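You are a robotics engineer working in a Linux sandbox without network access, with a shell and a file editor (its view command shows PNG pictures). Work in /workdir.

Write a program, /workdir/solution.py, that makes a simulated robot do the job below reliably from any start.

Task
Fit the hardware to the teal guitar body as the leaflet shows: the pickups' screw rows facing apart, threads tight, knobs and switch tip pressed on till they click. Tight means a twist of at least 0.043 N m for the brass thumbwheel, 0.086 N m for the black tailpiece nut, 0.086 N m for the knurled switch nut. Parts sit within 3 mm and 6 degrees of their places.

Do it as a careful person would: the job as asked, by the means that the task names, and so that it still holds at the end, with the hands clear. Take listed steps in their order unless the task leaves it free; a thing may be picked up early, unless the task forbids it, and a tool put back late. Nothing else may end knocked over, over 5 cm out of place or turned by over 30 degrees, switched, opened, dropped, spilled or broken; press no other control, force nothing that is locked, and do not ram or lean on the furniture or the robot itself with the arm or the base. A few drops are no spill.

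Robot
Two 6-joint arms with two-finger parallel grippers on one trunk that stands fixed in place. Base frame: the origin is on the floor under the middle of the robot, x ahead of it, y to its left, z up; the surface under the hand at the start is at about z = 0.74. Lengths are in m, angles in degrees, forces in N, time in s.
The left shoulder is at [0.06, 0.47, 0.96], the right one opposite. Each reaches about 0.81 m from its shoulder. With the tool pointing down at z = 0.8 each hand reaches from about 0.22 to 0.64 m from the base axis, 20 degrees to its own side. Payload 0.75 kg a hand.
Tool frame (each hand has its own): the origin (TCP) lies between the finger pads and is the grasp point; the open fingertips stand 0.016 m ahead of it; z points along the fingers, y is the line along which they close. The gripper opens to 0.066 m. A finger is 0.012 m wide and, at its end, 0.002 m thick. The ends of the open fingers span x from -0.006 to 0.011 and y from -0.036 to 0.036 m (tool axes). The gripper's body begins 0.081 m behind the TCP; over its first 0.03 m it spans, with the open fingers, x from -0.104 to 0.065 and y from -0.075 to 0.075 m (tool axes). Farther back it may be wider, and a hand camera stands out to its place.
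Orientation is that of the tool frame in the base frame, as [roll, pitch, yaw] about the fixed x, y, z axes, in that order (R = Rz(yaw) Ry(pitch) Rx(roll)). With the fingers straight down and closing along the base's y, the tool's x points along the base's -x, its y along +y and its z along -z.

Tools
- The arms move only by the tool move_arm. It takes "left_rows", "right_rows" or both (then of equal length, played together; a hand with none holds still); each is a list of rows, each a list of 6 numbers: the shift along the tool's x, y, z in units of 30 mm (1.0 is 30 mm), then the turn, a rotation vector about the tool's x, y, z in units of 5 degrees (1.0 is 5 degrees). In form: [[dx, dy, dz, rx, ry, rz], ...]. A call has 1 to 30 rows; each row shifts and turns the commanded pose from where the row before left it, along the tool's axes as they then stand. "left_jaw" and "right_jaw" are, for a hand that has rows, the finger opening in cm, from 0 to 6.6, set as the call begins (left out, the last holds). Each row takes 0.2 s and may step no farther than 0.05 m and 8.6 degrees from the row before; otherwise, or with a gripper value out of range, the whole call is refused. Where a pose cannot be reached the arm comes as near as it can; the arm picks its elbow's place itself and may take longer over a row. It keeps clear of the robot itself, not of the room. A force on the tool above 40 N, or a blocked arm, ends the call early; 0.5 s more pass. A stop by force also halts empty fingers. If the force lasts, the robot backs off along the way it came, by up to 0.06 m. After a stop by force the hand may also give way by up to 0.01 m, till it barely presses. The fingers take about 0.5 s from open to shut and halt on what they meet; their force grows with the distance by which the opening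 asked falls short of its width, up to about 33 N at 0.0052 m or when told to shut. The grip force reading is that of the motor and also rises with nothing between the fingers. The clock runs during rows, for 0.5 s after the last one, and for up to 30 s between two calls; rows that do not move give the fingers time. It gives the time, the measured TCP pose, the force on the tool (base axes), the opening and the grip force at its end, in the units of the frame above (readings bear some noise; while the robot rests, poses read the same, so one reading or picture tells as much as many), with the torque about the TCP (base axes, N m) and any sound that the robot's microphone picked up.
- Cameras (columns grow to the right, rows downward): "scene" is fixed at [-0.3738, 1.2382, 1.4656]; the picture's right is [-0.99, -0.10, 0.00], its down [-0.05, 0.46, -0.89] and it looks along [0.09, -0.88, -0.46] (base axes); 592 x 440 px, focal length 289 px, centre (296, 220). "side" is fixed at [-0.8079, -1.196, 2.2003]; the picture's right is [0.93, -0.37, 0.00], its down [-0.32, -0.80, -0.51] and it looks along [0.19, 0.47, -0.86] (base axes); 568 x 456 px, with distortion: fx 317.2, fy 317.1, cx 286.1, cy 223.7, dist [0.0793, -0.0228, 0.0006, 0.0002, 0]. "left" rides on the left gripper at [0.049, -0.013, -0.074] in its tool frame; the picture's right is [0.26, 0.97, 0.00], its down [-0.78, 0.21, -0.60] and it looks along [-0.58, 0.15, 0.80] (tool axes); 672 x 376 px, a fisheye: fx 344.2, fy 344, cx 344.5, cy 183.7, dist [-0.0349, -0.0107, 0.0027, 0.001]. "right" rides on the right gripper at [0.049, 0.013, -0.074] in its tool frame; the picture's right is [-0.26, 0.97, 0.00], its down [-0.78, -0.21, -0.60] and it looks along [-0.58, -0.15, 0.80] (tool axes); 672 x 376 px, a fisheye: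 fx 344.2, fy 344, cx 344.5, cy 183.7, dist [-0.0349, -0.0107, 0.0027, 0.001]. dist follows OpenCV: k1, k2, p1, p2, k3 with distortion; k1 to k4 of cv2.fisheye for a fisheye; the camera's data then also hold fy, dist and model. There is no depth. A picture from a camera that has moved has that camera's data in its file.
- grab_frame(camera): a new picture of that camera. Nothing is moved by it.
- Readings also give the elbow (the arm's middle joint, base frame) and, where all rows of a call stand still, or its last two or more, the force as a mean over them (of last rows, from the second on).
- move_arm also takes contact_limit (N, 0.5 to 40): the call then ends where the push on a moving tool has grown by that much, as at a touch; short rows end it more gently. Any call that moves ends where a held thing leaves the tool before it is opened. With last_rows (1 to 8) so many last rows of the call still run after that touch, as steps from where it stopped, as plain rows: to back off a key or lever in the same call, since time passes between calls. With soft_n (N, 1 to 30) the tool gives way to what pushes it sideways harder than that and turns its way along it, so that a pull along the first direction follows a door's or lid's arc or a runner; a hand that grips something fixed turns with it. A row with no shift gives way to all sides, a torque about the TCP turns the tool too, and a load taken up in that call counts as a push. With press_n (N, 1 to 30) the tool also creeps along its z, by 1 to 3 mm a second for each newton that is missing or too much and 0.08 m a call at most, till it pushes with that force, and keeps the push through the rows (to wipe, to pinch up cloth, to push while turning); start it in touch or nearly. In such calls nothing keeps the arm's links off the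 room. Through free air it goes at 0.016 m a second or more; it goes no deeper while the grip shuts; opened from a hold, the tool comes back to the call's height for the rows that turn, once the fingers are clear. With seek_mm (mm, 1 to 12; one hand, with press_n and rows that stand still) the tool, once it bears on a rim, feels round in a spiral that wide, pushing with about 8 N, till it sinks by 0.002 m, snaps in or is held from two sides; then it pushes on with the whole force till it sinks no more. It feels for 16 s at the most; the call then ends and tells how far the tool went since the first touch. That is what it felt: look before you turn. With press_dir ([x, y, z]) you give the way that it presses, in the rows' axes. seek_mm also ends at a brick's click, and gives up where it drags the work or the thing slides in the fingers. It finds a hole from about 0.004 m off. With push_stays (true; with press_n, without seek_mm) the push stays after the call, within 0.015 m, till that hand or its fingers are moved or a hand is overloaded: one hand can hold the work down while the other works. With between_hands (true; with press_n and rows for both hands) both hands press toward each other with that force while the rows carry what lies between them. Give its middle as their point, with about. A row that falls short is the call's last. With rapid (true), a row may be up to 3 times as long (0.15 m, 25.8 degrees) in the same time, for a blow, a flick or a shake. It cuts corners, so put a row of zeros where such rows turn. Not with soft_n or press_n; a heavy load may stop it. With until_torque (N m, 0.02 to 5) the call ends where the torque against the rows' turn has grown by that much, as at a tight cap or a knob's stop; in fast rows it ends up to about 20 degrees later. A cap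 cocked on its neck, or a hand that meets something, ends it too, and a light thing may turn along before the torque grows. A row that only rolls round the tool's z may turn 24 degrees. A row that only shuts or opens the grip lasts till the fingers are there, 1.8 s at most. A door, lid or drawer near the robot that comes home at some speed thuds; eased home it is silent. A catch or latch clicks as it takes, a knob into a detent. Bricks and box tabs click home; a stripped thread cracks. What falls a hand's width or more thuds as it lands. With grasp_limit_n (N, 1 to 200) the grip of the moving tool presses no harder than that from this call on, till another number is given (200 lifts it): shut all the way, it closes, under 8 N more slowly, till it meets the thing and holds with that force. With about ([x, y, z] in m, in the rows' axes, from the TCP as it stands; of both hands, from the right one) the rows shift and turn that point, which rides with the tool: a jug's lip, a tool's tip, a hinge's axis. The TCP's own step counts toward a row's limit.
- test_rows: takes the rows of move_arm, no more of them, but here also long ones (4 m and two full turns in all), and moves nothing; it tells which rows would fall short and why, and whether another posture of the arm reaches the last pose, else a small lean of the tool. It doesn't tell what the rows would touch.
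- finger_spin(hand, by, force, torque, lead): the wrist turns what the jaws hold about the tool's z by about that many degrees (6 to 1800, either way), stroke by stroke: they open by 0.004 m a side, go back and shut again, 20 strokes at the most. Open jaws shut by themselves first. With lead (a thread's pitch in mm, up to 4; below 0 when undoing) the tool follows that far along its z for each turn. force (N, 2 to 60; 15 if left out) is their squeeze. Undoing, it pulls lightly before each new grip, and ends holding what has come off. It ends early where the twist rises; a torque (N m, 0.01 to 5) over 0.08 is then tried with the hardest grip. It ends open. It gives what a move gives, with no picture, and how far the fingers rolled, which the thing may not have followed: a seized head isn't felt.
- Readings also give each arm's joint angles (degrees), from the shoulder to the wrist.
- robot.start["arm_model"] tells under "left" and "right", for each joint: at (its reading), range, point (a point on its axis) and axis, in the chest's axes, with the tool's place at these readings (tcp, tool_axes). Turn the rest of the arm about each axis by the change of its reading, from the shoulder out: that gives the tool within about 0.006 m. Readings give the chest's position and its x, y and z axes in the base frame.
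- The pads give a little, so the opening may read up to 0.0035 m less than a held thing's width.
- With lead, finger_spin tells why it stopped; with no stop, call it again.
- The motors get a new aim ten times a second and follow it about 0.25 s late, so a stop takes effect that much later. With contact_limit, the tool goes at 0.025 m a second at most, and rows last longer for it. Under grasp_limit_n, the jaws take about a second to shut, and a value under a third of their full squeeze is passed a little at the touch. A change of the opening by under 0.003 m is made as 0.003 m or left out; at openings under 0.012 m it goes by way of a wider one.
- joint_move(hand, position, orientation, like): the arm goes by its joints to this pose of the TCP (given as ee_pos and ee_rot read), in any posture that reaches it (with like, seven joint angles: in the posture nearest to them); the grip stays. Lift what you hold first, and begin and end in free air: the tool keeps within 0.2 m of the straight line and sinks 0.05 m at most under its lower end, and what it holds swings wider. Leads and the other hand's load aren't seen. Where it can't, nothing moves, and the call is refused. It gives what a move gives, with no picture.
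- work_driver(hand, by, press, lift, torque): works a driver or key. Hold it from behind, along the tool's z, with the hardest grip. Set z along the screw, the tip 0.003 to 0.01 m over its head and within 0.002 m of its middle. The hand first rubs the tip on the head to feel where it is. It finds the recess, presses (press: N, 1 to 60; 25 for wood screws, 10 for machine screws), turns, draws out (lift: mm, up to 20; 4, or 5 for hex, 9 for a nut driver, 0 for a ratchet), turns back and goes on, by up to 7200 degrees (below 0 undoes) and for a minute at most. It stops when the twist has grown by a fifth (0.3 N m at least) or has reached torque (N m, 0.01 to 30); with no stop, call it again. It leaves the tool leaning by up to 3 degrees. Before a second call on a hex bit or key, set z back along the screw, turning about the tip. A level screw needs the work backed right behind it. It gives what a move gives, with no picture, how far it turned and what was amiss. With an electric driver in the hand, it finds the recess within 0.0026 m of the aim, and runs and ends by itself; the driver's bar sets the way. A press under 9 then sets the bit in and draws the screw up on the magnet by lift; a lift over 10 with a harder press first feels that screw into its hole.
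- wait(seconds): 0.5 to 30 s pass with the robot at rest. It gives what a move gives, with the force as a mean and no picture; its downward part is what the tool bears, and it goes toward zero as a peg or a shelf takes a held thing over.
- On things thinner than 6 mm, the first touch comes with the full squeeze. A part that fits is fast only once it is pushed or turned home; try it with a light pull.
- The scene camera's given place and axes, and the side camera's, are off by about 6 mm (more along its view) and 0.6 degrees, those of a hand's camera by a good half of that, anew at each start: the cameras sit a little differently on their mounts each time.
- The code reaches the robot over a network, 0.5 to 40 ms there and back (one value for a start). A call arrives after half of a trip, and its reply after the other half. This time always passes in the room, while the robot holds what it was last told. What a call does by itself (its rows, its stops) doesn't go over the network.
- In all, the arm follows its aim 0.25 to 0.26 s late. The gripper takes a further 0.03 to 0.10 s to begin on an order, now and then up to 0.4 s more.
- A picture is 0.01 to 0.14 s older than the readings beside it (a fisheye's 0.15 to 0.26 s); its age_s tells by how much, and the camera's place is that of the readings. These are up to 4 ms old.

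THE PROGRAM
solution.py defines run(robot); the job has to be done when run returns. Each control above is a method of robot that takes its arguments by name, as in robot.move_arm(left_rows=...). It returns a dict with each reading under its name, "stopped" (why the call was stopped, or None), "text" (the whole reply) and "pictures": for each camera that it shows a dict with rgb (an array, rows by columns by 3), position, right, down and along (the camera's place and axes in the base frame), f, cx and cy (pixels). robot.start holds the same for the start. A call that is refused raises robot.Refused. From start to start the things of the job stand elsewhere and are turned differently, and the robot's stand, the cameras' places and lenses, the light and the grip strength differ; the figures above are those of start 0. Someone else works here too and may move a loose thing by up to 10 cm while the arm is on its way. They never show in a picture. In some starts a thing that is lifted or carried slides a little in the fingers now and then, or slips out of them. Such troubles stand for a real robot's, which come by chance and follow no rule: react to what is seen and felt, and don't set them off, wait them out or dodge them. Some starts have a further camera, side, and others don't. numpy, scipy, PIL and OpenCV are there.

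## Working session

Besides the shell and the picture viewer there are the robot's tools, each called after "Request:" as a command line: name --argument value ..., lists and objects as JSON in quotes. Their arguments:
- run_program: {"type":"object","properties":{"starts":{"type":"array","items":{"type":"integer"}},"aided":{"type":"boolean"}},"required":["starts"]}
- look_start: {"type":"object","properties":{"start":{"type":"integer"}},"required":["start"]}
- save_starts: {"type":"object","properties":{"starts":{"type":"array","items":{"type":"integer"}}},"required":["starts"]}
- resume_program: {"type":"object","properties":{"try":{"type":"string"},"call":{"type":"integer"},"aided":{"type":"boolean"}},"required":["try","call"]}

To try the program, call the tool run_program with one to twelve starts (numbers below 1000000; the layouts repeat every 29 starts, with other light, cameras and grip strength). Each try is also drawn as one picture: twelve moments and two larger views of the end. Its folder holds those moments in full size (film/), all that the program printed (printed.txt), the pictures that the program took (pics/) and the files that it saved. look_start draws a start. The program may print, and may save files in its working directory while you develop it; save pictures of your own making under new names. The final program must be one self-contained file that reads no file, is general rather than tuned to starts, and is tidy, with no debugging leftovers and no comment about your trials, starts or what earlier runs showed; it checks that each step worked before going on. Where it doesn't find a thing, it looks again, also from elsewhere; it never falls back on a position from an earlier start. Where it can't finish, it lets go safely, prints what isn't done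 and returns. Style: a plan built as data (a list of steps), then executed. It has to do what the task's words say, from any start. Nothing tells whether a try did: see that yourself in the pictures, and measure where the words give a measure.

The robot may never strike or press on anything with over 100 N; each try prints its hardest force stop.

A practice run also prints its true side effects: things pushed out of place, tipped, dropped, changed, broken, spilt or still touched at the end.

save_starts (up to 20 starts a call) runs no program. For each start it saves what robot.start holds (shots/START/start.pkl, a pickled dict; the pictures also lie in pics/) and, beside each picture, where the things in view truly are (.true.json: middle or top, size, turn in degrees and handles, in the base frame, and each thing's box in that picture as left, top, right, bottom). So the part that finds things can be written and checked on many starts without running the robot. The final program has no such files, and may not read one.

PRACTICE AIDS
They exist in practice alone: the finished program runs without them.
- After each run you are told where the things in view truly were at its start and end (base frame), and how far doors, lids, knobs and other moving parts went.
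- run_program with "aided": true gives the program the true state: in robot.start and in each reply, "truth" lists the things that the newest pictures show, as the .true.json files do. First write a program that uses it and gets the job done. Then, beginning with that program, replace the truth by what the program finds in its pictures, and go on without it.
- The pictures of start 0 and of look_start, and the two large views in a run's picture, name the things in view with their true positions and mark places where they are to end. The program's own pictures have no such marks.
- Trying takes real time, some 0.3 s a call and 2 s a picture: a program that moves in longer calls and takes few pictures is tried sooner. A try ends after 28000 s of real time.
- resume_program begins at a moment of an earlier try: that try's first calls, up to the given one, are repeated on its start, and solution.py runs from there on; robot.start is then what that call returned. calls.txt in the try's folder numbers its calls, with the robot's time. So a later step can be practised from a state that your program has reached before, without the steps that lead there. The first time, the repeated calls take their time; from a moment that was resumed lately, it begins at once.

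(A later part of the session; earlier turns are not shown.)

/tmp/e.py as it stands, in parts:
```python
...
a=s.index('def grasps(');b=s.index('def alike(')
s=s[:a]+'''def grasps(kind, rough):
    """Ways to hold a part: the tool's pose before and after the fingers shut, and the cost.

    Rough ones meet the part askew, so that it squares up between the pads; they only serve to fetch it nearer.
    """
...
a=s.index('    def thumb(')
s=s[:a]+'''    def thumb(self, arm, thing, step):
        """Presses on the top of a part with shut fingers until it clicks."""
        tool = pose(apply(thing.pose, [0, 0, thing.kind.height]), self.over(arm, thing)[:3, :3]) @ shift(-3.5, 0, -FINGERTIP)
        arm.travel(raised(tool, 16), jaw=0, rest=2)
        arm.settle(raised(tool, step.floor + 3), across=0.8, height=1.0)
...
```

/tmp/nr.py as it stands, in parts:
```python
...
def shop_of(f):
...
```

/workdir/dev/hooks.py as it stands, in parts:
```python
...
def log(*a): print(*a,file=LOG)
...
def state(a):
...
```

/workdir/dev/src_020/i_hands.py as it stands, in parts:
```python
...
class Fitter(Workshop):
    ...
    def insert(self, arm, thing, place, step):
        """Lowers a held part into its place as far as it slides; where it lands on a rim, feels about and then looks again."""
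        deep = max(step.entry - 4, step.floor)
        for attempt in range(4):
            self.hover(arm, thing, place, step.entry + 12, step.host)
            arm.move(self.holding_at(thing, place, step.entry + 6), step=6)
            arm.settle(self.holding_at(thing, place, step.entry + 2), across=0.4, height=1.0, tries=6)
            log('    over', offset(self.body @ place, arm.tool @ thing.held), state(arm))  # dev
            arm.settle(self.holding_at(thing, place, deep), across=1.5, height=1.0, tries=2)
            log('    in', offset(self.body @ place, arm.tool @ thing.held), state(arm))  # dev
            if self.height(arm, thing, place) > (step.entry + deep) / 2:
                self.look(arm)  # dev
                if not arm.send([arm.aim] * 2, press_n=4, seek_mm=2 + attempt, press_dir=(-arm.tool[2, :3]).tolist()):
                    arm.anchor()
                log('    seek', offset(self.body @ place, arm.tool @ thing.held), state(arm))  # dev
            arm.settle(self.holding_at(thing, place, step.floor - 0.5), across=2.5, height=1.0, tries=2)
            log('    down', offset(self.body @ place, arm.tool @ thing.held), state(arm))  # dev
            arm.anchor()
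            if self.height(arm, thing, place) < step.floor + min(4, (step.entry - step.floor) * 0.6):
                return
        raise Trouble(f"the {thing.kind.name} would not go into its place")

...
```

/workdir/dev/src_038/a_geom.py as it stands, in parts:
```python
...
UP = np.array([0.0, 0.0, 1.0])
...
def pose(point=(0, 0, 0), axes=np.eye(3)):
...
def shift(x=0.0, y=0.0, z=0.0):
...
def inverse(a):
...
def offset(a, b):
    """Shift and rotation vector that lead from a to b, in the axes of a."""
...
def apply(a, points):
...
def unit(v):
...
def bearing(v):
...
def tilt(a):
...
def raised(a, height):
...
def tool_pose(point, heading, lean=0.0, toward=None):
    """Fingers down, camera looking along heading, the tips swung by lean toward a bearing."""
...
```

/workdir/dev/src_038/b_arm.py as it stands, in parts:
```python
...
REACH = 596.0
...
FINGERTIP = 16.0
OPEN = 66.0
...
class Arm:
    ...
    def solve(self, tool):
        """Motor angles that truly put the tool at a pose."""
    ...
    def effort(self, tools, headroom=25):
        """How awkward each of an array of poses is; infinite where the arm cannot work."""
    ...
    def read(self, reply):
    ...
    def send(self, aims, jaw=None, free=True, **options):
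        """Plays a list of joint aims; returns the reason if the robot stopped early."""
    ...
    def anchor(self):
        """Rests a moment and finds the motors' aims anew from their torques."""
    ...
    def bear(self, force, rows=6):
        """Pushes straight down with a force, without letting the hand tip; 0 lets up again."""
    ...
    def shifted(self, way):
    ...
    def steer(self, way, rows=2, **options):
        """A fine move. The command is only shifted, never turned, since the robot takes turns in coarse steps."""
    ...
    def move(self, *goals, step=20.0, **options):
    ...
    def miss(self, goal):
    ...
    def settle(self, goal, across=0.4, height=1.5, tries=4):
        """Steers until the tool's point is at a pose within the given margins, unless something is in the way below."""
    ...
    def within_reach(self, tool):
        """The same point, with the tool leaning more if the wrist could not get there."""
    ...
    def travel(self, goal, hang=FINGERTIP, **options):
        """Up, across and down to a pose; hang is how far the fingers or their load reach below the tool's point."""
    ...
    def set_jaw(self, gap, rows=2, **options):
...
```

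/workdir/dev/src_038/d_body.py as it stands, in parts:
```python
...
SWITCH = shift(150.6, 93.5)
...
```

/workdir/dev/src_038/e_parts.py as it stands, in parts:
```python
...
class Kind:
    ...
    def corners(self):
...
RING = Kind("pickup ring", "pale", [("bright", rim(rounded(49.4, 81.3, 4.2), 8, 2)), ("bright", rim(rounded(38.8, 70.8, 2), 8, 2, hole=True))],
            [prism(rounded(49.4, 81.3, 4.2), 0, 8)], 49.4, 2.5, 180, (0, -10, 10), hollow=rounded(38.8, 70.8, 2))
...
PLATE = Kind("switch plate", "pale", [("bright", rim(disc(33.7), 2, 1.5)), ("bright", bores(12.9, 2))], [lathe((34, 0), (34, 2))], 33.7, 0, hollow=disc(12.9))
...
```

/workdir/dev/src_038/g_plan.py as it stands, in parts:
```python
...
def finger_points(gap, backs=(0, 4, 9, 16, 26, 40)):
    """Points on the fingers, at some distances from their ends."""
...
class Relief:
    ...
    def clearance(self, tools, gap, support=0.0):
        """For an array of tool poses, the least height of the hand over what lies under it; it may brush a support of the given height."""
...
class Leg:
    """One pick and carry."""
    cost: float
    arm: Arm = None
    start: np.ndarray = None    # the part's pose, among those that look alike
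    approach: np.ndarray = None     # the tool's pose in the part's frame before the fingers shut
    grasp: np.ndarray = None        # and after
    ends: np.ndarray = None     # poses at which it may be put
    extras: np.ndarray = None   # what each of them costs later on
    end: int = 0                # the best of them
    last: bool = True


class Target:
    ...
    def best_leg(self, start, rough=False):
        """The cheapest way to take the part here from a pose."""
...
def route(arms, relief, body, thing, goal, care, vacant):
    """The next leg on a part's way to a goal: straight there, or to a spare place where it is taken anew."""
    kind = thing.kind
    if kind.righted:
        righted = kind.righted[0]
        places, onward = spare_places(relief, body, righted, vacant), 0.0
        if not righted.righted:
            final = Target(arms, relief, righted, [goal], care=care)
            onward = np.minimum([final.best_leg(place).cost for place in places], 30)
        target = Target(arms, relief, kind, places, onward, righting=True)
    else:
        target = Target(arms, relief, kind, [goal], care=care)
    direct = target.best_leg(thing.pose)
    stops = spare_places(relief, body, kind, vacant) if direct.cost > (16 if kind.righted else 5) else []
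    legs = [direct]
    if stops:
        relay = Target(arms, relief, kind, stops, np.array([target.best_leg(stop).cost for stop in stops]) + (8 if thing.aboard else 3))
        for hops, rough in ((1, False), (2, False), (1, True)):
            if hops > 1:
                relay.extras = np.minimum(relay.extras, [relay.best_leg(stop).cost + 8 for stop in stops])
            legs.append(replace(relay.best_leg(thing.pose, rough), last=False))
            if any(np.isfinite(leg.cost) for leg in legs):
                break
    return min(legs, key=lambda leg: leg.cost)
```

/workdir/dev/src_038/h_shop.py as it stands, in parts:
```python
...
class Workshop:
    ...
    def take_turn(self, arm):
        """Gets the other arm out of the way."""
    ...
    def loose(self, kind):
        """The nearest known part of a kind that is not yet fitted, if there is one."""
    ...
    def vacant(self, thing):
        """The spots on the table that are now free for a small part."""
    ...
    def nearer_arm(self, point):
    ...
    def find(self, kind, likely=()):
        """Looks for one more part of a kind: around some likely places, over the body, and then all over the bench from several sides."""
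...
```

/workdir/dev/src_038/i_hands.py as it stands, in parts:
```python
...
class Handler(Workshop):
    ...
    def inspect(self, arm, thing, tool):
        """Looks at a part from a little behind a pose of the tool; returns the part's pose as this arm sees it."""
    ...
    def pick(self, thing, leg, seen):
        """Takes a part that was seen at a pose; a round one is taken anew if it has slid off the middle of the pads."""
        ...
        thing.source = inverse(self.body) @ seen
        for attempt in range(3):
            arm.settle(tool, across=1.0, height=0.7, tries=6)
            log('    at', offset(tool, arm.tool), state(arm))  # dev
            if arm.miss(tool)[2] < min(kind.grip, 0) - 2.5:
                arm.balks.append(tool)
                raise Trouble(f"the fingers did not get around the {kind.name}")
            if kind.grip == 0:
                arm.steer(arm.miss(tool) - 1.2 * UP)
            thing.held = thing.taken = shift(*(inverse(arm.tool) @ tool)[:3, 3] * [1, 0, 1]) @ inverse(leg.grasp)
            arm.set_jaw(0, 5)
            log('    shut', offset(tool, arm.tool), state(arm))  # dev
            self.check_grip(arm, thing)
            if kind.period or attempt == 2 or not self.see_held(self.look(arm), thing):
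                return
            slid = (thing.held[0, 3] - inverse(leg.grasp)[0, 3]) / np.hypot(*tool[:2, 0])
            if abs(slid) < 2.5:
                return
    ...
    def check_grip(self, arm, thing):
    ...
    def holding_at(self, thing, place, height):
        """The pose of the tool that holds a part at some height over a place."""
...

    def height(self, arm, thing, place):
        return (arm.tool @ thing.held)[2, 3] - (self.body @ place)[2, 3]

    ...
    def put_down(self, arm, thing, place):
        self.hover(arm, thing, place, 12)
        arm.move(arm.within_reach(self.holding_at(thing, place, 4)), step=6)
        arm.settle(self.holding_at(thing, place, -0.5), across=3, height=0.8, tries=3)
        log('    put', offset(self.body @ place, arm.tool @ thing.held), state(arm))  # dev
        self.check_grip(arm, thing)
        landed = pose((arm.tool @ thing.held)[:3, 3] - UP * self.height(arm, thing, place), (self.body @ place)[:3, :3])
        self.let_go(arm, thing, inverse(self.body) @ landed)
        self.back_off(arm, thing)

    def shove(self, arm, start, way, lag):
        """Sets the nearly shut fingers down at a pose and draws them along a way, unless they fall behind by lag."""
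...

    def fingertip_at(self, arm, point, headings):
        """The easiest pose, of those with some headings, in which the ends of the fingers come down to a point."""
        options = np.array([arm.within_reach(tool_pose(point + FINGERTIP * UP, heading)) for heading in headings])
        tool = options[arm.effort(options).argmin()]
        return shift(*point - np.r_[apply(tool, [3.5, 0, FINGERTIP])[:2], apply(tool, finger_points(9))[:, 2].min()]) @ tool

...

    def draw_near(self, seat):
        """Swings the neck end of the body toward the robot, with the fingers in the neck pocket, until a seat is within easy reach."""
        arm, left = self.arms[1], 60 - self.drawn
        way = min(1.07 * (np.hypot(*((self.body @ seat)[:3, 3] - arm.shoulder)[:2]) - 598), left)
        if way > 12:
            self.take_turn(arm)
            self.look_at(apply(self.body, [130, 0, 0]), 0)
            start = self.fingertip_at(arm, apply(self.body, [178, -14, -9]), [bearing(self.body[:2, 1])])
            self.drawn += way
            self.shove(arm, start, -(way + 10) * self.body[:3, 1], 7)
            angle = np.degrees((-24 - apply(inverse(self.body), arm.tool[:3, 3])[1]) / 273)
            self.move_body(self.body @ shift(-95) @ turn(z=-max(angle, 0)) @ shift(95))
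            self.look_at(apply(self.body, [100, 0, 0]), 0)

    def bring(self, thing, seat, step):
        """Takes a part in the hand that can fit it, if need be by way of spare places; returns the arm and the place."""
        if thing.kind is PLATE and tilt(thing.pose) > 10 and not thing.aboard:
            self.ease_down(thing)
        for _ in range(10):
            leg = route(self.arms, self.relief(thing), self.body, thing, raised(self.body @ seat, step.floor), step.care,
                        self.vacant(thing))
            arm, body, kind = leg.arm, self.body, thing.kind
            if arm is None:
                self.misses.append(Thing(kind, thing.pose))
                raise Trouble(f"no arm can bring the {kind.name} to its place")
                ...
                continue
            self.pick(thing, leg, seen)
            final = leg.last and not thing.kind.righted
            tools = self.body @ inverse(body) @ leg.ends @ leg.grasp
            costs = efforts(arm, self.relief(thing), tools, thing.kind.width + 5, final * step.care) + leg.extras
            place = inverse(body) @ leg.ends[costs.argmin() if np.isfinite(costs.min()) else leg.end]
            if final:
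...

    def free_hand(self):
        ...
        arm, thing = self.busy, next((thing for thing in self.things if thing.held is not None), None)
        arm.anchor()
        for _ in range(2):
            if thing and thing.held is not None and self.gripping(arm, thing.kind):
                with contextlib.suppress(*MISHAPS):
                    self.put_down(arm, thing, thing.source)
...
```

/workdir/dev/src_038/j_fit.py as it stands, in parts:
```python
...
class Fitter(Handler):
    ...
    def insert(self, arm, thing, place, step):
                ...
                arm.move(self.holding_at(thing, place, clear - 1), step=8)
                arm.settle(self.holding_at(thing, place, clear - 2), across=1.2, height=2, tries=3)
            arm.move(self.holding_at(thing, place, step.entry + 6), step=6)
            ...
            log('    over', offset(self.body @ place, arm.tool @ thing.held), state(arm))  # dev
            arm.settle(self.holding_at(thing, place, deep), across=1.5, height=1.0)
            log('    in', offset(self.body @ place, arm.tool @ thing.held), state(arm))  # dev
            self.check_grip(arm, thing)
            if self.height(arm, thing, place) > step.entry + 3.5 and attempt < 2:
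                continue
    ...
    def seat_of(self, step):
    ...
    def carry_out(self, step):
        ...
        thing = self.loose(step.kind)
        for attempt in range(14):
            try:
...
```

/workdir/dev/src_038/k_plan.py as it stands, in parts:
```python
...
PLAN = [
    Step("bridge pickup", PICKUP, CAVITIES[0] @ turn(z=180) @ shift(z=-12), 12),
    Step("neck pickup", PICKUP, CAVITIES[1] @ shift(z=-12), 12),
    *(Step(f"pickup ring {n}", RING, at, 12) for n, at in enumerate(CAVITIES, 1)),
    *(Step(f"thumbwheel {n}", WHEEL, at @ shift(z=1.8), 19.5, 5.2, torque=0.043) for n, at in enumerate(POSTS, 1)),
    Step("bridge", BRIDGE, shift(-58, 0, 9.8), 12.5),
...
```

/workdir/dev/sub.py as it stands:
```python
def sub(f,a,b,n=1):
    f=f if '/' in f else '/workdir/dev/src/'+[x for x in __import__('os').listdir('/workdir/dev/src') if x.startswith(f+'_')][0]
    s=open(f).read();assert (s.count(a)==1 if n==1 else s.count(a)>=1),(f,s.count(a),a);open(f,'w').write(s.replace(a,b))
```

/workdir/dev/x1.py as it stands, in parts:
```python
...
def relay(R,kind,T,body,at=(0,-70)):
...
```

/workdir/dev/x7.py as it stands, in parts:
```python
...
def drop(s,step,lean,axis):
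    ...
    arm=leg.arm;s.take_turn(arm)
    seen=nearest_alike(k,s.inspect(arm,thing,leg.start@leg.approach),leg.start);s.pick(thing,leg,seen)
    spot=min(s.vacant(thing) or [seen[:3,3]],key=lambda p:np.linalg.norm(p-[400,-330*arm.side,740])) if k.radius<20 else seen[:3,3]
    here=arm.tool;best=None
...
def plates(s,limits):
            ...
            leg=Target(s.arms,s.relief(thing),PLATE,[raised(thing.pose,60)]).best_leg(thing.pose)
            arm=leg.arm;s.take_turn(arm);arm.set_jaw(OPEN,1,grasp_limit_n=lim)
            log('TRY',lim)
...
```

```bash
cd /workdir && PYTHONPATH=dev:$PYTHONPATH python3 - <<'P'
from sub import sub
# grip checks while guiding
sub('i','''    def height(self, arm, thing, place):''','''    def guide(self, arm, thing, place, height, **margins):
        """Steers a part to some height over a place, as long as it is still in the fingers."""
        self.check_grip(arm, thing)
        arm.settle(self.holding_at(thing, place, height), *margins.values())
        self.check_grip(arm, thing)

    def height(self, arm, thing, place):'''.replace('**margins)','*margins)').replace('*margins.values()','**margins').replace('height, *margins)','level, **margins)').replace('place, height), **','place, level), **').replace('some height over a place, as','some level over a place, as'))
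sub('i','''        arm.settle(self.holding_at(thing, place, -0.5), across=3, height=0.8, tries=3)
        log('    put', offset(self.body @ place, arm.tool @ thing.held), state(arm))  # dev
        self.check_grip(arm, thing)
''','''        self.guide(arm, thing, place, -0.5, across=3, height=0.8, tries=3)
        log('    put', offset(self.body @ place, arm.tool @ thing.held), state(arm))  # dev
''')
sub('j','''arm.settle(self.holding_at(thing, place, step.floor - 0.5), across=2.5''','''self.guide(arm, thing, place, step.floor - 0.5, across=2.5''')
sub('j','''            arm.anchor()
            self.check_grip(arm, thing)

''','''            arm.anchor()

''')
sub('j','''arm.settle(self.holding_at(thing, place, clear - 2), across''','''self.guide(arm, thing, place, clear - 2, across''')
sub('j','''arm.settle(self.holding_at(thing, place, step.entry + 2), across''','''self.guide(arm, thing, place, step.entry + 2, across''')
sub('j','''arm.settle(self.holding_at(thing, place, deep), across=1.5, height=1.0)
            log('    in', offset(self.body @ place, arm.tool @ thing.held), state(arm))  # dev
            self.check_grip(arm, thing)
''','''self.guide(arm, thing, place, deep, across=1.5, height=1.0)
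            log('    in', offset(self.body @ place, arm.tool @ thing.held), state(arm))  # dev
''')
sub('j','range(14)','range(20)')
# plate: bear on the table
sub('i','''                arm.steer(arm.miss(tool) - 1.2 * UP)
''','''                arm.bear(3, 3)
                log('    bore', offset(tool, arm.tool), state(arm))  # dev
''')
# hook
sub('i','''    def draw_near(self, seat):''','''    def draw_clear(self, arm, thing):
        """Draws the held switch plate away from the switch if it lies against it, since it may be caught under it."""
        away = (thing.pose - self.body @ SWITCH)[:3, 3] * [1, 1, 0]
        if 8 < np.linalg.norm(away) < 23:
            arm.move(shift(*27 * unit(away) - away) @ arm.tool, step=2)
            log('    drawn clear', state(arm))  # dev

    def hook(self, arm, thing):
        """A pose in which the fingers reach behind one end of a long part, or else into its hollow; None if there is none."""
        kind, where = thing.kind, thing.pose
        inward = unit((arm.shoulder - where[:3, 3]) * [1, 1, 0])
        side, nearer = np.where(inward @ where[:3, :2] > 0, 1, -1) * [-1, 1]
        width, length = kind.corners[:, :2].max(0)
        whole = self.relief()
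        choices = [(x, whole) for x in width + np.arange(8, 30, 2)] + [(0, self.relief(thing))] * (kind.hollow is not None)
        for end, (x, relief) in itertools.product((nearer, -nearer), choices):
            point = apply(where, [side * x, end * (length - (13 if x else 19)), max(kind.grip, 2)])
            tool = self.fingertip_at(arm, point, [bearing(inward), bearing(-inward)])
            path = np.array([shift(*way * inward) @ tool for way in (0, 2, 4)])
            if np.isfinite(arm.effort(tool)) and relief.clearance(path, 13).min() > 0:
                return tool
        return None

    def swing_in(self, thing):
        """Draws one end of a long part toward the nearer arm, so that it comes nearer and lies along the arm; tells whether it could."""
        arm = self.nearer_arm(thing.pose[:3, 3])
        if (tool := self.hook(arm, thing)) is None:
            return False
        self.take_turn(arm)
        seen = self.inspect(arm, thing, tool)
        if (tool := self.hook(arm, replace(thing, pose=seen))) is None:
            return False
        inward = unit((arm.shoulder - seen[:3, 3]) * [1, 1, 0])
        log('  swing in', seen[:3, 3], bearing(seen[:2, 0]), 'lean %.0f' % (180 - tilt(tool)), apply(inverse(seen) @ tool, [3.5, 0, 16]))  # dev
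        self.shove(arm, tool, 66 * inward, 8)
        self.things.remove(thing)
        found = self.find(thing.kind, [shift(*30 * inward) @ seen])
        self.things[self.things.index(found)] = thing
        thing.kind, thing.pose, thing.aboard, thing.sure = found.kind, found.pose, found.aboard, found.sure
        log('  swung', thing.pose[:3, 3], bearing(thing.pose[:2, 0]))  # dev
        return True

    def draw_near(self, seat):''')
sub('i','''        for _ in range(10):
            leg = route(self.arms, self.relief(thing), self.body, thing, raised(self.body @ seat, step.floor), step.care,
                        self.vacant(thing))
            arm, body, kind = leg.arm, self.body, thing.kind
''','''        for count in range(12):
            leg = route(self.arms, self.relief(thing), self.body, thing, raised(self.body @ seat, step.floor), step.care,
                        self.vacant(thing))
            arm, body, kind = leg.arm, self.body, thing.kind
            far = min(np.hypot(*(thing.pose[:3, 3] - each.shoulder)[:2]) for each in self.arms) > REACH
            if far and leg.rough and kind.period and not kind.righted and count < 3 and self.swing_in(thing):
                continue
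''')
sub('i','''            self.pick(thing, leg, seen)
''','''            self.pick(thing, leg, seen)
            if kind is PLATE:
                self.draw_clear(arm, thing)
''')
sub('g','''    last: bool = True
''','''    last: bool = True
    rough: bool = False
''')
sub('g','''legs.append(replace(relay.best_leg(thing.pose, rough), last=False))''','''legs.append(replace(relay.best_leg(thing.pose, rough), last=False, rough=rough))''')
sub('g','''    return min(legs, key=lambda leg: leg.cost)''','''    return min(reversed(legs), key=lambda leg: leg.cost)''')
P
grep -n "def guide" -A6 dev/src/i_hands.py
cat > /tmp/h.py <<'P'
exec(open('/workdir/dev/nr.py').read())
for f,i,dx in [('039_start1000',1,0),('039_start1006',3,0),('039_start1006',3,85),('025_start62',3,0),('032_start153',7,0),('025_start69',7,0),('037_start215',6,0),('032_start162',1,0),('033_start172',7,0),('037_start222',6,0),('037_start210',7,0)]:
    s=shop_of('runs/%s/state_stock.pk'%f)
    for step in PLAN[:i]:
        t=s.loose(step.kind);t.pose=s.body@s.seat_of(step);t.fitted=t.aboard=True
    t=s.loose(PLAN[i].kind);t.pose=shift(dx)@t.pose;a=s.nearer_arm(t.pose[:3,3]);T=s.hook(a,t)
    print(f,i,t.pose[:2,3].round(),None if T is None else ('lean %.0f'%(180-tilt(T)),apply(inverse(t.pose)@T,[3.5,0,16]).round(),'xz %.2f'%T[2,0],a.effort(T).round(1),a.solve(T)[1].round()))
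P
PYTHONPATH=dev:$PYTHONPATH python3 /tmp/h.py
```

```text
90:    def guide(self, arm, thing, place, level, **margins):
91-        """Steers a part to some level over a place, as long as it is still in the fingers."""
92-        self.check_grip(arm, thing)
93-        arm.settle(self.holding_at(thing, place, level), **margins)
94-        self.check_grip(arm, thing)
95-
96-    def height(self, arm, thing, place):
039_start1000 1 [752. 330.] None
039_start1006 3 [721. 336.] None
039_start1006 3 [806. 336.] None
025_start62 3 [669. 289.] None
032_start153 7 [738. 350.] None
025_start69 7 [748. 368.] None
037_start215 6 [689. 337.] None
032_start162 1 [678. 384.] ('lean 19', array([-37., -22.,  17.]), 'xz -0.33', np.float64(2.9), np.float64(592.0))
033_start172 7 [696. 198.] None
037_start222 6 [696. 365.] None
037_start210 7 [728. 436.] None
```

```bash
cd /workdir && cat > /tmp/h2.py <<'P'
exec(open('/workdir/dev/nr.py').read())
s=shop_of('runs/039_start1006/state_stock.pk');i=3
for step in PLAN[:i]:
    t=s.loose(step.kind);t.pose=s.body@s.seat_of(step);t.fitted=t.aboard=True
t=s.loose(RING);arm=s.arms[0];where=t.pose;inward=unit((arm.shoulder - where[:3, 3]) * [1, 1, 0]);R=s.relief()
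print(where)
for x in (0,33,41,50):
  for h in (inward,-inward):
    T=s.fingertip_at(arm,apply(where,[x,27,2.5]),[bearing(h)])
    print(x,180-tilt(T),T[2,0].round(2),arm.solve(T),arm.solve(raised(T,25))[1],arm.effort(T),R.clearance(T[None],13),s.relief(t).clearance(T[None],13))
P
PYTHONPATH=dev:$PYTHONPATH python3 /tmp/h2.py
```

```text
[[  1.     0.05  -0.01 721.06]
 [ -0.05   1.     0.   336.1 ]
 [  0.01   0.     1.   742.57]
 [  0.     0.     0.     1.  ]]
0 22.999999999999915 0.39 (array([  8.77,  64.86,  42.56,  -0.59,  50.64, 179.07]), np.float64(583.4758102371233)) 583.3815743332981 inf [-5.88] [7.55]
0 22.999999999999886 -0.39 (array([ 8.8 , 66.98, 37.71, -0.61, 53.36, -0.89]), np.float64(589.8505963579422)) 589.8715637005822 2.869005212072594 [-5.88] [7.55]
33 32.99999999999994 0.54 (array([  8.48,  66.72,  42.16,  -0.54,  39.18, 178.74]), np.float64(584.0397647404712)) 583.2202506254514 inf [-2.93] [7.99]
33 32.999999999999915 -0.54 (array([ 8.51, 68.46, 37.83, -0.57, 41.76, -1.21]), np.float64(589.705904162921)) 589.0536296647819 inf [-2.49] [7.99]
41 35.999999999999915 0.59 (array([  8.41,  67.03,  42.78,  -0.52,  35.25, 178.65]), np.float64(583.1630878959538)) 582.0756072949478 inf [3.95] [8.1]
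41 35.99999999999994 -0.59 (array([ 8.44, 68.59, 38.76, -0.56, 37.71, -1.29]), np.float64(588.5611477404188)) 587.6560398609683 inf [5.45] [8.1]
50 39.99999999999994 0.64 (array([  8.33,  67.23,  44.21,  -0.47,  29.62, 178.54]), np.float64(581.0645331968394)) 579.5828432326199 inf [8.18] [8.21]
50 39.99999999999994 -0.64 (array([ 8.37, 68.5 , 40.69, -0.53, 31.87, -1.39]), np.float64(586.0651142437569)) 584.7855265840357 inf [8.21] [8.21]
```

```bash
cd /workdir && PYTHONPATH=dev:$PYTHONPATH python3 - <<'P'
from sub import sub
sub('i','''        tool = options[arm.effort(options).argmin()]
        return shift(*point - np.r_[apply(tool, [3.5, 0, FINGERTIP])[:2], apply(tool, finger_points(9))[:, 2].min()]) @ tool
''','''        return reaching(options[arm.effort(options).argmin()], point)
''')
sub('i','''class Handler(Workshop):''','''def reaching(tool, point):
    """The pose of the tool, turned like another, in which the ends of the nearly shut fingers come down to a point."""
    return shift(*point - np.r_[apply(tool, [3.5, 0, FINGERTIP])[:2], apply(tool, finger_points(9))[:, 2].min()]) @ tool


class Handler(Workshop):''')
sub('i','''            tool = self.fingertip_at(arm, point, [bearing(inward), bearing(-inward)])
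            path = np.array([shift(*way * inward) @ tool for way in (0, 2, 4)])
            if np.isfinite(arm.effort(tool)) and relief.clearance(path, 13).min() > 0:
                return tool
''','''            tools = np.array([reaching(tool_pose(point, bearing(-inward), lean), point) for lean in range(0, 51, 2)])
            clear = np.all([relief.clearance(shift(*way * inward) @ tools, 13) > 0 for way in (0, 2, 4)], axis=0)
            costs = np.where(clear, arm.effort(tools), np.inf)
            if np.isfinite(costs.min()):
                return tools[costs.argmin()]
''')
P
PYTHONPATH=dev:$PYTHONPATH python3 /tmp/h.py
```

```text
039_start1000 1 [752. 330.] None
039_start1006 3 [721. 336.] ('lean 38', array([39., 28.,  5.]), 'xz -0.62', np.float64(4.2), np.float64(581.0))
039_start1006 3 [806. 336.] None
025_start62 3 [669. 289.] ('lean 22', array([-0., 22.,  4.]), 'xz -0.37', np.float64(1.2), np.float64(540.0))
032_start153 7 [738. 350.] ('lean 46', array([-30., -37.,   6.]), 'xz -0.72', np.float64(5.7), np.float64(577.0))
025_start69 7 [748. 368.] ('lean 44', array([34., 38.,  6.]), 'xz -0.69', np.float64(5.4), np.float64(579.0))
037_start215 6 [689. 337.] ('lean 22', array([-23.,  31.,   5.]), 'xz -0.37', np.float64(1.9), np.float64(581.0))
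032_start162 1 [678. 384.] ('lean 24', array([-35., -22.,  17.]), 'xz -0.41', np.float64(1.6), np.float64(573.0))
033_start172 7 [696. 198.] ('lean 42', array([-36., -38.,   6.]), 'xz -0.67', np.float64(4.9), np.float64(578.0))
037_start222 6 [696. 365.] ('lean 20', array([-19.,  31.,   5.]), 'xz -0.34', np.float64(3.0), np.float64(593.0))
037_start210 7 [728. 436.] ('lean 32', array([28., 37.,  6.]), 'xz -0.53', np.float64(2.8), np.float64(575.0))
```

```bash
cd /workdir && python3 - <<'P'
import re
s=open('dev/src/i_hands.py').read()
a=s.index('    def hook(self');b=s.index('    def draw_near(self')
s=s[:a]+'''    def purchase(self, arm, thing, where):
        """A pose in which the fingers reach behind one end of a long part, or else onto or into a broad one; and whether it is the latter."""
        kind, inward = thing.kind, unit((arm.shoulder - where[:3, 3]) * [1, 1, 0])
        side, nearer = np.where(inward @ where[:3, :2] > 0, 1, -1) * [-1, 1]
        (width, length), whole = kind.corners[:, :2].max(0), self.relief()
        spots = [((side * (width + gap), end * (length - 13), max(kind.grip, 2)), whole) for end in (nearer, -nearer) for gap in range(8, 30, 2)]
        if kind.width > 30:
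            spots.append(((0, nearer * (length - 19), kind.height if kind.hollow is None else 2), self.relief(thing)))
        for spot, relief in spots:
            point = apply(where, spot)
            tools = np.array([reaching(tool_pose(point, bearing(-inward), lean), point) for lean in range(0, 51, 2)])
            clear = np.all([relief.clearance(shift(*way * inward) @ tools, 13) > 0 for way in (0, 2, 4)], axis=0)
            costs = np.where(clear, arm.effort(tools), np.inf)
            if np.isfinite(costs.min()):
                return tools[costs.argmin()], relief is not whole
        return None, False

    def swing_in(self, thing):
        """Draws one end of a long part toward the nearer arm, so that it comes nearer and lies along the arm; tells whether it could."""
        arm = self.nearer_arm(thing.pose[:3, 3])
        tool, _ = self.purchase(arm, thing, thing.pose)
        if tool is not None:
            self.take_turn(arm)
            seen = self.inspect(arm, thing, tool @ shift(z=-10))
            tool, atop = self.purchase(arm, thing, seen)
        if tool is None:
            return False
        inward = unit((arm.shoulder - seen[:3, 3]) * [1, 1, 0])
        log('  swing in', atop, seen[:3, 3], bearing(seen[:2, 0]), 'lean %.0f' % (180 - tilt(tool)), apply(inverse(seen) @ tool, [3.5, 0, 16]))  # dev
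        if atop:
            self.drag(arm, tool, 55 * inward)
        else:
            self.shove(arm, tool, 66 * inward, 8)
        self.things.remove(thing)
        found = self.find(thing.kind, [shift(*35 * inward) @ seen])
        self.things[self.things.index(found)] = thing
        vars(thing).update(vars(found))
        log('  swung', thing.pose[:3, 3], bearing(thing.pose[:2, 0]))  # dev
        return True

'''+s[b:]
s=s.replace('''    def fingertip_at(self''','''    def drag(self, arm, start, way):
        """Sets the nearly shut fingers down at a pose and draws them along a way while they bear on what is under them."""
        arm.travel(arm.within_reach(raised(start, 20)), jaw=9)
        arm.settle(start, across=1.5, height=1.0)
        arm.bear(3)
        log('    drag from', -arm.miss(start), state(arm))  # dev
        arm.send([arm.shifted(share * way) for share in np.linspace(0, 1, 19)[1:]], free=False)
        log('    drag to', -arm.miss(start), state(arm))  # dev
        arm.bear(0, 2)
        arm.move(arm.within_reach(raised(arm.tool, 20)), step=6)

    def fingertip_at(self''')
open('dev/src/i_hands.py','w').write(s)
s=open('/tmp/h.py').read().replace("T=s.hook(a,t)","T,top=s.purchase(a,t,t.pose)").replace("print(f,i,","print(f,i,top,")
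open('/tmp/h.py','w').write(s)
P
PYTHONPATH=dev:$PYTHONPATH python3 /tmp/h.py
python3 - <<'P'
s=open('/workdir/dev/x7.py').read()
s=s.replace("arm.set_jaw(OPEN,1,grasp_limit_n=lim)","").replace("s.pick(thing,leg,seen)\n            arm.travel(arm.within","s.pick(thing,leg,raised(seen,lim))\n            arm.travel(arm.within")
open('/workdir/dev/x7.py','w').write(s)
P
dev/go.sh "{1000:[0,1,2,3,[0,1.5]*3],1006:[0,1,2,3,[0,1.5]*3],1023:[4,5,6,7,[0,1.5]*3],1026:[6,7,[0,1.5]*3]}"
```

```text
039_start1000 1 False [752. 330.] None
039_start1006 3 False [721. 336.] ('lean 38', array([39., 28.,  5.]), 'xz -0.62', np.float64(4.2), np.float64(581.0))
039_start1006 3 False [806. 336.] None
025_start62 3 True [669. 289.] ('lean 22', array([-0., 22.,  4.]), 'xz -0.37', np.float64(1.2), np.float64(540.0))
032_start153 7 False [738. 350.] ('lean 46', array([-30., -37.,   6.]), 'xz -0.72', np.float64(5.7), np.float64(577.0))
025_start69 7 False [748. 368.] ('lean 44', array([34., 38.,  6.]), 'xz -0.69', np.float64(5.4), np.float64(579.0))
037_start215 6 False [689. 337.] ('lean 22', array([-23.,  31.,   5.]), 'xz -0.37', np.float64(1.9), np.float64(581.0))
032_start162 1 False [678. 384.] ('lean 24', array([-35., -22.,  17.]), 'xz -0.41', np.float64(1.6), np.float64(573.0))
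033_start172 7 False [696. 198.] ('lean 42', array([-36., -38.,   6.]), 'xz -0.67', np.float64(4.9), np.float64(578.0))
037_start222 6 False [696. 365.] ('lean 20', array([-19.,  31.,   5.]), 'xz -0.34', np.float64(3.0), np.float64(593.0))
037_start210 7 False [728. 436.] ('lean 32', array([28., 37.,  6.]), 'xz -0.53', np.float64(2.8), np.float64(575.0))
```

Request:
run_program --starts '[1000,1006,1023,1026]'

```text
start 1000: the program ran to its end; ended at 461 s after 300 calls; force stops 0; side effects: none; picture: runs/041_start1000/film.png
truly, at the start (base frame, m): teal guitar body middle [0.426, 0.047, 0.776], turned -98.0 degrees; covered pickup middle [0.342, 0.411, 0.752], turned -99.0 degrees; cream pickup ring middle [0.427, 0.314, 0.744], turned -89.0 degrees; covered pickup middle [0.755, 0.324, 0.752], turned -25.0 degrees; cream pickup ring middle [0.504, 0.402, 0.744], turned -108.0 degrees; six-saddle bridge middle [0.313, 0.332, 0.747], turned -60.0 degrees; chrome tailpiece middle [0.623, 0.387, 0.747], turned 125.0 degrees; cream control panel middle [0.338, -0.318, 0.756], turned -90.0 degrees; output jack middle [0.283, -0.447, 0.753], turned 121.0 degrees; round switch plate middle [0.685, -0.346, 0.741], turned -57.0 degrees; black pickguard middle [0.573, -0.277, 0.749], turned -90.0 degrees; brass thumbwheel middle [0.263, -0.25, 0.744], turned -95.0 degrees; black tailpiece nut middle [0.485, -0.388, 0.747], turned 21.0 degrees; brass thumbwheel middle [0.392, -0.359, 0.744], turned 171.0 degrees; black tailpiece nut middle [0.333, -0.504, 0.747], turned 154.0 degrees; chrome dome knob middle [0.424, -0.458, 0.75], turned -42.0 degrees
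truly, at the end (base frame, m): teal guitar body middle [0.426, 0.047, 0.776], turned -98.0 degrees; covered pickup middle [0.428, 0.055, 0.787], turned 82.0 degrees; cream pickup ring middle [0.428, 0.055, 0.791], turned -97.0 degrees; covered pickup middle [0.415, -0.037, 0.787], turned -97.0 degrees; cream pickup ring middle [0.415, -0.038, 0.791], turned 83.0 degrees; six-saddle bridge middle [0.313, 0.332, 0.747], turned -60.0 degrees; chrome tailpiece middle [0.623, 0.387, 0.747], turned 125.0 degrees; cream control panel middle [0.338, -0.318, 0.756], turned -90.0 degrees; output jack middle [0.283, -0.447, 0.753], turned 121.0 degrees; round switch plate middle [0.688, -0.344, 0.741], turned -56.0 degrees; black pickguard middle [0.573, -0.277, 0.749], turned -90.0 degrees; brass thumbwheel middle [0.263, -0.25, 0.744], turned -95.0 degrees; black tailpiece nut middle [0.485, -0.388, 0.747], turned 21.0 degrees; brass thumbwheel middle [0.392, -0.359, 0.744], turned 171.0 degrees; black tailpiece nut middle [0.333, -0.504, 0.747], turned 154.0 degrees; chrome dome knob middle [0.424, -0.458, 0.75], turned -42.0 degrees

start 1006: the program ran to its end; ended at 563 s after 380 calls; force stops 0; side effects: none; picture: runs/041_start1006/film.png
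truly, at the start (base frame, m): teal guitar body middle [0.447, 0.027, 0.776], turned -90.0 degrees; covered pickup middle [0.294, 0.289, 0.752], turned -95.0 degrees; cream pickup ring middle [0.487, 0.356, 0.744], turned -95.0 degrees; covered pickup middle [0.32, 0.383, 0.752], turned 76.0 degrees; cream pickup ring middle [0.715, 0.343, 0.744], turned 177.0 degrees; six-saddle bridge middle [0.586, 0.407, 0.747], turned 149.0 degrees; chrome tailpiece middle [0.598, 0.304, 0.747], turned 93.0 degrees; cream control panel middle [0.315, -0.381, 0.756], turned -81.0 degrees; output jack middle [0.703, -0.278, 0.753], turned 77.0 degrees; round switch plate middle [0.561, -0.386, 0.746], turned -125.0 degrees; black pickguard middle [0.574, -0.268, 0.749], turned -94.0 degrees; brass thumbwheel middle [0.393, -0.229, 0.744], turned -71.0 degrees; black tailpiece nut middle [0.472, -0.254, 0.747], turned 174.0 degrees; brass thumbwheel middle [0.428, -0.316, 0.744], turned 135.0 degrees; black tailpiece nut middle [0.518, -0.289, 0.747], turned -96.0 degrees; chrome dome knob middle [0.431, -0.375, 0.75], turned 40.0 degrees
truly, at the end (base frame, m): teal guitar body middle [0.447, 0.027, 0.776], turned -90.0 degrees; covered pickup middle [0.448, 0.035, 0.787], turned 90.0 degrees; cream pickup ring middle [0.449, 0.035, 0.791], turned -90.0 degrees; covered pickup middle [0.448, -0.058, 0.787], turned -90.0 degrees; cream pickup ring middle [0.448, -0.057, 0.791], turned 90.0 degrees; six-saddle bridge middle [0.586, 0.407, 0.747], turned 149.0 degrees; chrome tailpiece middle [0.595, 0.303, 0.747], turned 90.0 degrees; cream control panel middle [0.315, -0.381, 0.756], turned -81.0 degrees; output jack middle [0.703, -0.278, 0.753], turned 77.0 degrees;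 round switch plate middle [0.559, -0.388, 0.746], turned -14.0 degrees; black pickguard middle [0.574, -0.268, 0.749], turned -94.0 degrees; brass thumbwheel middle [0.393, -0.229, 0.744], turned -71.0 degrees; black tailpiece nut middle [0.472, -0.254, 0.747], turned 174.0 degrees; brass thumbwheel middle [0.428, -0.316, 0.744], turned 135.0 degrees; black tailpiece nut middle [0.518, -0.289, 0.747], turned -96.0 degrees; chrome dome knob middle [0.428, -0.375, 0.75], turned 38.0 degrees

start 1023: the program ran to its end; ended at 891 s after 507 calls; force stops 0; side effects: none; picture: runs/041_start1023/film.png
truly, at the start (base frame, m): teal guitar body middle [0.447, 0.027, 0.776], turned -90.0 degrees; covered pickup middle [0.308, 0.281, 0.752], turned -72.0 degrees; cream pickup ring middle [0.571, 0.395, 0.744], turned 79.0 degrees; covered pickup middle [0.331, 0.382, 0.752], turned 57.0 degrees; cream pickup ring middle [0.44, 0.337, 0.744], turned -165.0 degrees; six-saddle bridge middle [0.57, 0.301, 0.747], turned 79.0 degrees; chrome tailpiece middle [0.739, 0.348, 0.747], turned -24.0 degrees; cream control panel middle [0.311, -0.431, 0.756], turned 111.0 degrees; output jack middle [0.477, -0.458, 0.753], turned 86.0 degrees; round switch plate middle [0.696, -0.342, 0.741], turned -57.0 degrees; black pickguard middle [0.575, -0.268, 0.749], turned -95.0 degrees; brass thumbwheel middle [0.429, -0.424, 0.744], turned -180.0 degrees; black tailpiece nut middle [0.417, -0.221, 0.747], turned -79.0 degrees; brass thumbwheel middle [0.714, -0.406, 0.744], turned -46.0 degrees; chrome dome knob middle [0.354, -0.267, 0.75], turned 55.0 degrees; chrome dome knob middle [0.449, -0.264, 0.75], turned -95.0 degrees
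truly, at the end (base frame, m): teal guitar body middle [0.446, 0.025, 0.776], turned -90.0 degrees; covered pickup middle [0.308, 0.281, 0.752], turned -72.0 degrees; cream pickup ring middle [0.571, 0.395, 0.744], turned 79.0 degrees; covered pickup middle [0.331, 0.382, 0.752], turned 57.0 degrees; cream pickup ring middle [0.44, 0.337, 0.744], turned -165.0 degrees; six-saddle bridge middle [0.447, 0.086, 0.804], turned 90.0 degrees; chrome tailpiece middle [0.447, 0.136, 0.796], turned 91.0 degrees; cream control panel middle [0.311, -0.431, 0.756], turned 111.0 degrees; output jack middle [0.477, -0.458, 0.753], turned 86.0 degrees; round switch plate middle [0.695, -0.343, 0.741], turned -57.0 degrees; black pickguard middle [0.575, -0.268, 0.749], turned -95.0 degrees; brass thumbwheel middle [0.484, 0.086, 0.793], turned -138.0 degrees; black tailpiece nut middle [0.417, -0.221, 0.747], turned -79.0 degrees; brass thumbwheel middle [0.41, 0.086, 0.793], turned 29.0 degrees; black tailpiece nut middle [0.529, -0.471, 0.747], turned -82.0 degrees; chrome dome knob middle [0.354, -0.267, 0.75], turned 55.0 degrees

start 1026: the program ran to its end; ended at 1197 s after 848 calls; force stops 5, the hardest at 40 N; side effects: none; picture: runs/041_start1026/film.png
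truly, at the start (base frame, m): teal guitar body middle [0.497, 0.078, 0.776], turned -90.0 degrees; covered pickup middle [0.346, 0.368, 0.752], turned 29.0 degrees; cream pickup ring middle [0.45, 0.366, 0.744], turned -58.0 degrees; covered pickup middle [0.378, 0.467, 0.752], turned -136.0 degrees; cream pickup ring middle [0.499, 0.454, 0.744], turned -89.0 degrees; six-saddle bridge middle [0.598, 0.438, 0.747], turned 31.0 degrees; chrome tailpiece middle [0.739, 0.382, 0.747], turned 2.0 degrees; cream control panel middle [0.426, -0.24, 0.756], turned -64.0 degrees; output jack middle [0.528, -0.184, 0.753], turned -47.0 degrees; round switch plate middle [0.629, -0.351, 0.749], turned -70.0 degrees; black pickguard middle [0.623, -0.226, 0.749], turned -90.0 degrees; brass thumbwheel middle [0.407, -0.415, 0.744], turned 133.0 degrees; black tailpiece nut middle [0.575, -0.33, 0.747], turned 55.0 degrees; brass thumbwheel middle [0.684, -0.261, 0.744], turned 102.0 degrees; black tailpiece nut middle [0.522, -0.307, 0.747], turned 73.0 degrees; chrome dome knob middle [0.347, -0.453, 0.75], turned 157.0 degrees
truly, at the end (base frame, m): teal guitar body middle [0.497, 0.078, 0.776], turned -90.0 degrees; covered pickup middle [0.346, 0.368, 0.752], turned 29.0 degrees; cream pickup ring middle [0.45, 0.366, 0.744], turned -58.0 degrees; covered pickup middle [0.378, 0.467, 0.752], turned -136.0 degrees; cream pickup ring middle [0.499, 0.454, 0.744], turned -89.0 degrees; six-saddle bridge middle [0.497, 0.138, 0.795], turned 90.0 degrees; chrome tailpiece middle [0.497, 0.189, 0.796], turned 90.0 degrees; cream control panel middle [0.426, -0.24, 0.756], turned -64.0 degrees; output jack middle [0.528, -0.184, 0.753], turned -47.0 degrees; round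 switch plate middle [0.686, -0.357, 0.741], turned 159.0 degrees; black pickguard middle [0.623, -0.226, 0.749], turned -90.0 degrees; brass thumbwheel middle [0.407, -0.415, 0.744], turned 133.0 degrees; black tailpiece nut middle [0.575, -0.33, 0.747], turned 55.0 degrees; brass thumbwheel middle [0.684, -0.261, 0.744], turned 102.0 degrees; black tailpiece nut middle [0.522, -0.307, 0.747], turned 73.0 degrees; chrome dome knob middle [0.347, -0.453, 0.75], turned 157.0 degrees
bridge: the bridge does not sit in its place
bridge: the bridge does not sit in its place
bridge: the bridge does not sit in its place
bridge: the bridge does not sit in its place
bridge: the bridge does not sit in its place
bridge: the bridge does not sit in its place
bridge: the bridge does not sit in its place
bridge: the bridge does not sit in its place
bridge: the bridge does not sit in its place
bridge: the bridge does not sit in its place
bridge: the bridge does not sit in its place
bridge: the bridge does not sit in its place
bridge: the bridge does not sit in its place
bridge: the bridge does not sit in its place
bridge: the bridge does not sit in its place
bridge: the bridge does not sit in its place
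bridge: the bridge does not sit in its place
bridge: the bridge does not sit in its place
bridge: the bridge does not sit in its place
bridge: the bridge does not sit in its place
```

```bash
cd /workdir; for n in 1000 1006 1023 1026; do echo == $n; grep -E "^STEP|leg |swing|swung|drag|TROUBLE|FAILED|BUG" runs/041_start$n/log.txt | sed -E 's/  */ /g;s/\[ /[/g;s/ t[0-9]+ #.*//' | uniq | grep -v "does not sit" | awk '/STEP 6/{if(n++>5)next}1' | tail -22 | cut -c1-120;  grep -E "TRY|RESULT| at \[|bore| shut|in hand" runs/041_start$n/log.txt | sed -n '/TRY/,$p' | sed -E 's/  */ /g;s/\[ /[/g;s/ t[0-9]+ #[0-9]+//;s/switch plate//;s/ F \[.*//' | awk '/TRY/{printf "\n";next} / at /{printf "at %s ",$4;next} /bore/{printf "bore %s %s %s ",$2,$3,$4;next} /shut/{printf "z%s g%s | ",$4,$(NF-2);next} /in hand/{printf "(%s %s) ",$4,$6;next} {printf "%s",$0}'; echo; done
```

```text
== 1000
STEP 0 bridge pickup t113
 leg left last cost 0.7 lean 0
STEP 1 neck pickup t176
 leg left relay cost 25.9 lean 33
 leg right last cost 1.9 lean 12
STEP 2 pickup ring 1 t239
 leg left last cost 0.1 lean 0
STEP 3 pickup ring 2 t271
 leg left last cost 2.8 lean 12

at -0.07 bore [-0.94 -0.71 0.34 z0.09 g30.4 | ([-0.2 -0.4) ([-0.6 -0.3) ([-0.2 -0.3) RESULT 0 ok
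at -0.06 bore [1.69 -0.88 1.02 z0.82 g30.4 | ([0.9 0.1) ([0.5 0.2) ([0.9 0.5) RESULT 1.5 ok
at -0.26 bore [-0.81 -0.31 0.22 z0.22 g30.4 | ([0.8 -0.4) ([0.5 -0.7) ([0.9 -0.2) RESULT 0 ok
at -0.31 bore [0.36 0.11 1.13 z1.5 g30.4 | ([1. -0.) ([0.7 -0.) ([1. 0.3) RESULT 1.5 ok
at -0.04 bore [-0.33 0.29 -0.19 z0.05 g30.4 | ([-0.6 -0.6) ([-0.9 -0.5) ([-0.5 -0.3) RESULT 0 ok
at 0.02 bore [1.26 -0.03 1.23 z1.17 g30.4 | ([0.8 0.2) ([0.5 0.2) ([0.8 0.3) RESULT 1.5 ok
== 1006
STEP 0 bridge pickup t113
 leg left last cost 1.1 lean 6
STEP 1 neck pickup t175
 leg left relay cost 3.4 lean 0
 leg right last cost 0.4 lean 6
STEP 2 pickup ring 1 t235
 leg left last cost 0.8 lean 6
STEP 3 pickup ring 2 t278
 swing in False [717.44 336.23 741.18] -3.1772382926670706 lean 36 [38.72 27.65 5.32]
 swung [664.79 344.45 742.63] 10.890865096937036
 leg left relay cost 7.6 lean 18
 leg right last cost 0.5 lean 6

at -0.06 bore [2.17 -0.1 2.53 z2.93 g32.2 | ([-1.2 -1.4) at 0.11 bore [1.9 0.45 3.05 z3.17 g32.5 | ([1.1 -1.5) ([0.7 -0.6) ([1.1 -1.1) RESULT 0 ok
at 0.02 bore [3.52 -0.38 3.5 z3.68 g32.2 | ([-0.9 -0.5) at 0.44 bore [2.94 0.43 3.8 z4.17 g32.2 | ([0.4 -0.3) ([0.7 -0.7) ([0.5 -0.3) RESULT 1.5 ok
at 0.31 bore [0. 0.37 1.73 z2.42 g0.0 | RESULT 0 the  is not in the fingers
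at -0.76 bore [3.81 -1.18 3.85 z4.14 g30.4 | ([0.3 0.4) at -0.54 bore [4. -1.3 3.6 z4.99 g30.4 | ([-1. -0.7) at -0.08 bore [4.93 -1.32 4.48 z5. g30.4 | ([1.9 0.2) ([1.7 0.7) RESULT 1.5 ok
at 0.25 bore [1.81 -0.02 1.81 z2.16 g29.9 | ([-2.5 -1.8) at 0.29 bore [0.81 0.73 2.06 z2.43 g29.9 | ([1.4 -0.8) ([1.5 -0.9) ([1.4 -0.6) RESULT 0 ok
at 0.13 bore [1.69 0.33 2.77 z2.97 g30.2 | ([-0.4 -0.4) ([-0.3 -0.5) ([-0.4 -0.3) RESULT 1.5 ok
== 1023
STEP 4 thumbwheel 1 t114
 leg right relay cost 3.7 lean 0
 leg left last cost 0.6 lean 6
STEP 5 thumbwheel 2 t341
 leg right relay cost 6.0 lean 23
 leg left last cost 0.0 lean 0
STEP 6 bridge t537
 leg left last cost 0.1 lean 0
STEP 7 tailpiece t563
 swing in False [735.67 350.39 739.51] 156.3596717973142 lean 44 [-29.51 -37.5 6.33]
 swung [687.73 362.61 740. ] -3.728890098746356
 swing in False [687.38 362.77 740.09] -3.6088418442948482 lean 24 [25.51 37.5 4.95]
 swung [640.71 372.3 740. ] 19.252680727061637
 leg left last cost 1.0 lean 6

at -0.32 bore [0.42 -0.38 0.72 z0.26 g30.3 | ([-0.5 0.3) ([-0.1 0.2) ([-0.4 0.6) RESULT 0 ok
at -0.53 bore [1.45 -0.55 1.64 z1.46 g30.3 | ([0.8 0.5) ([1.1 0.2) ([0.9 0.7) RESULT 1.5 ok
at -0.49 bore [0.64 0.41 0.01 z0.21 g30.3 | ([-0.7 0.) ([-0.5 0.2) ([-0.7 0.3) RESULT 0 ok
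at 0.13 bore [0.85 -0.2 1.53 z1.32 g30.3 | ([0.2 0.5) ([0.6 0.5) ([0.4 0.9) RESULT 1.5 ok
at -0.5 bore [0.57 -1.05 0.5 z0.4 g30.3 | ([-0.3 -0.) ([0. 0.1) ([-0.1 0.3) RESULT 0 ok
at 0.3 bore [2.03 -0.19 1.29 z1.46 g30.3 | ([1. 0.5) ([1.3 0.4) ([1.1 0.6) RESULT 1.5 ok
== 1026
 leg left last cost 0.1 lean 1
 leg left last cost 0.3 lean 2
 leg left last cost 0.1 lean 1
 leg left last cost 0.1 lean 1
 leg left last cost 0.1 lean 0
 leg left last cost 0.2 lean 1
 leg left last cost 0.1 lean 1
 leg left last cost 0.2 lean 2
 leg left last cost 0.3 lean 3
 leg left last cost 0.3 lean 3
 leg left last cost 0.2 lean 2
 leg left last cost 0.2 lean 2
 leg left last cost 0.2 lean 2
 leg left last cost 0.2 lean 2
 leg left last cost 0.1 lean 1
FAILED 6 the bridge could not be fitted
STEP 7 tailpiece t893
 swing in False [747.44 367.99 741.29] 0.7891772678247554 lean 44 [33.51 37.5 6.33]
 swung [714.5 372.41 740. ] 21.831694026575384
 swing in False [713.52 372.43 740.72] 21.929242044896256 lean 26 [25.5 37.5 5.1]
 swung [706.45 372.01 740. ] 34.9082621086832
 leg left last cost 6.8 lean 28

at -1. bore [-0.71 0.29 -0.69 z-0.5 g31.9 | ([0.5 -1.7) ([2.7 -0.9) ([3.1 -1.) RESULT 0 ok
at -45.43 RESULT 1.5 the fingers did not get around the 
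at -0.21 bore [0.66 0.09 2.43 z3.93 g30.4 | ([-2.8 -0.6) at -0.36 bore [2.86 -0.26 4.04 z4.3 g30.4 | ([4.1 0.1) ([4.2 -0.2) ([3.4 -0.4) RESULT 0 ok
at -0.32 bore [0.68 0.03 -0.03 z-0.42 g0.0 | RESULT 1.5 the  is not in the fingers
at 0.03 bore [-0.33 -0.1 0.59 z-0.58 g0.0 | RESULT 0 the  is not in the fingers
at -0.42 bore [0.35 0.11 2.26 z0.68 g0.0 | RESULT 1.5 the  is not in the fingers
```

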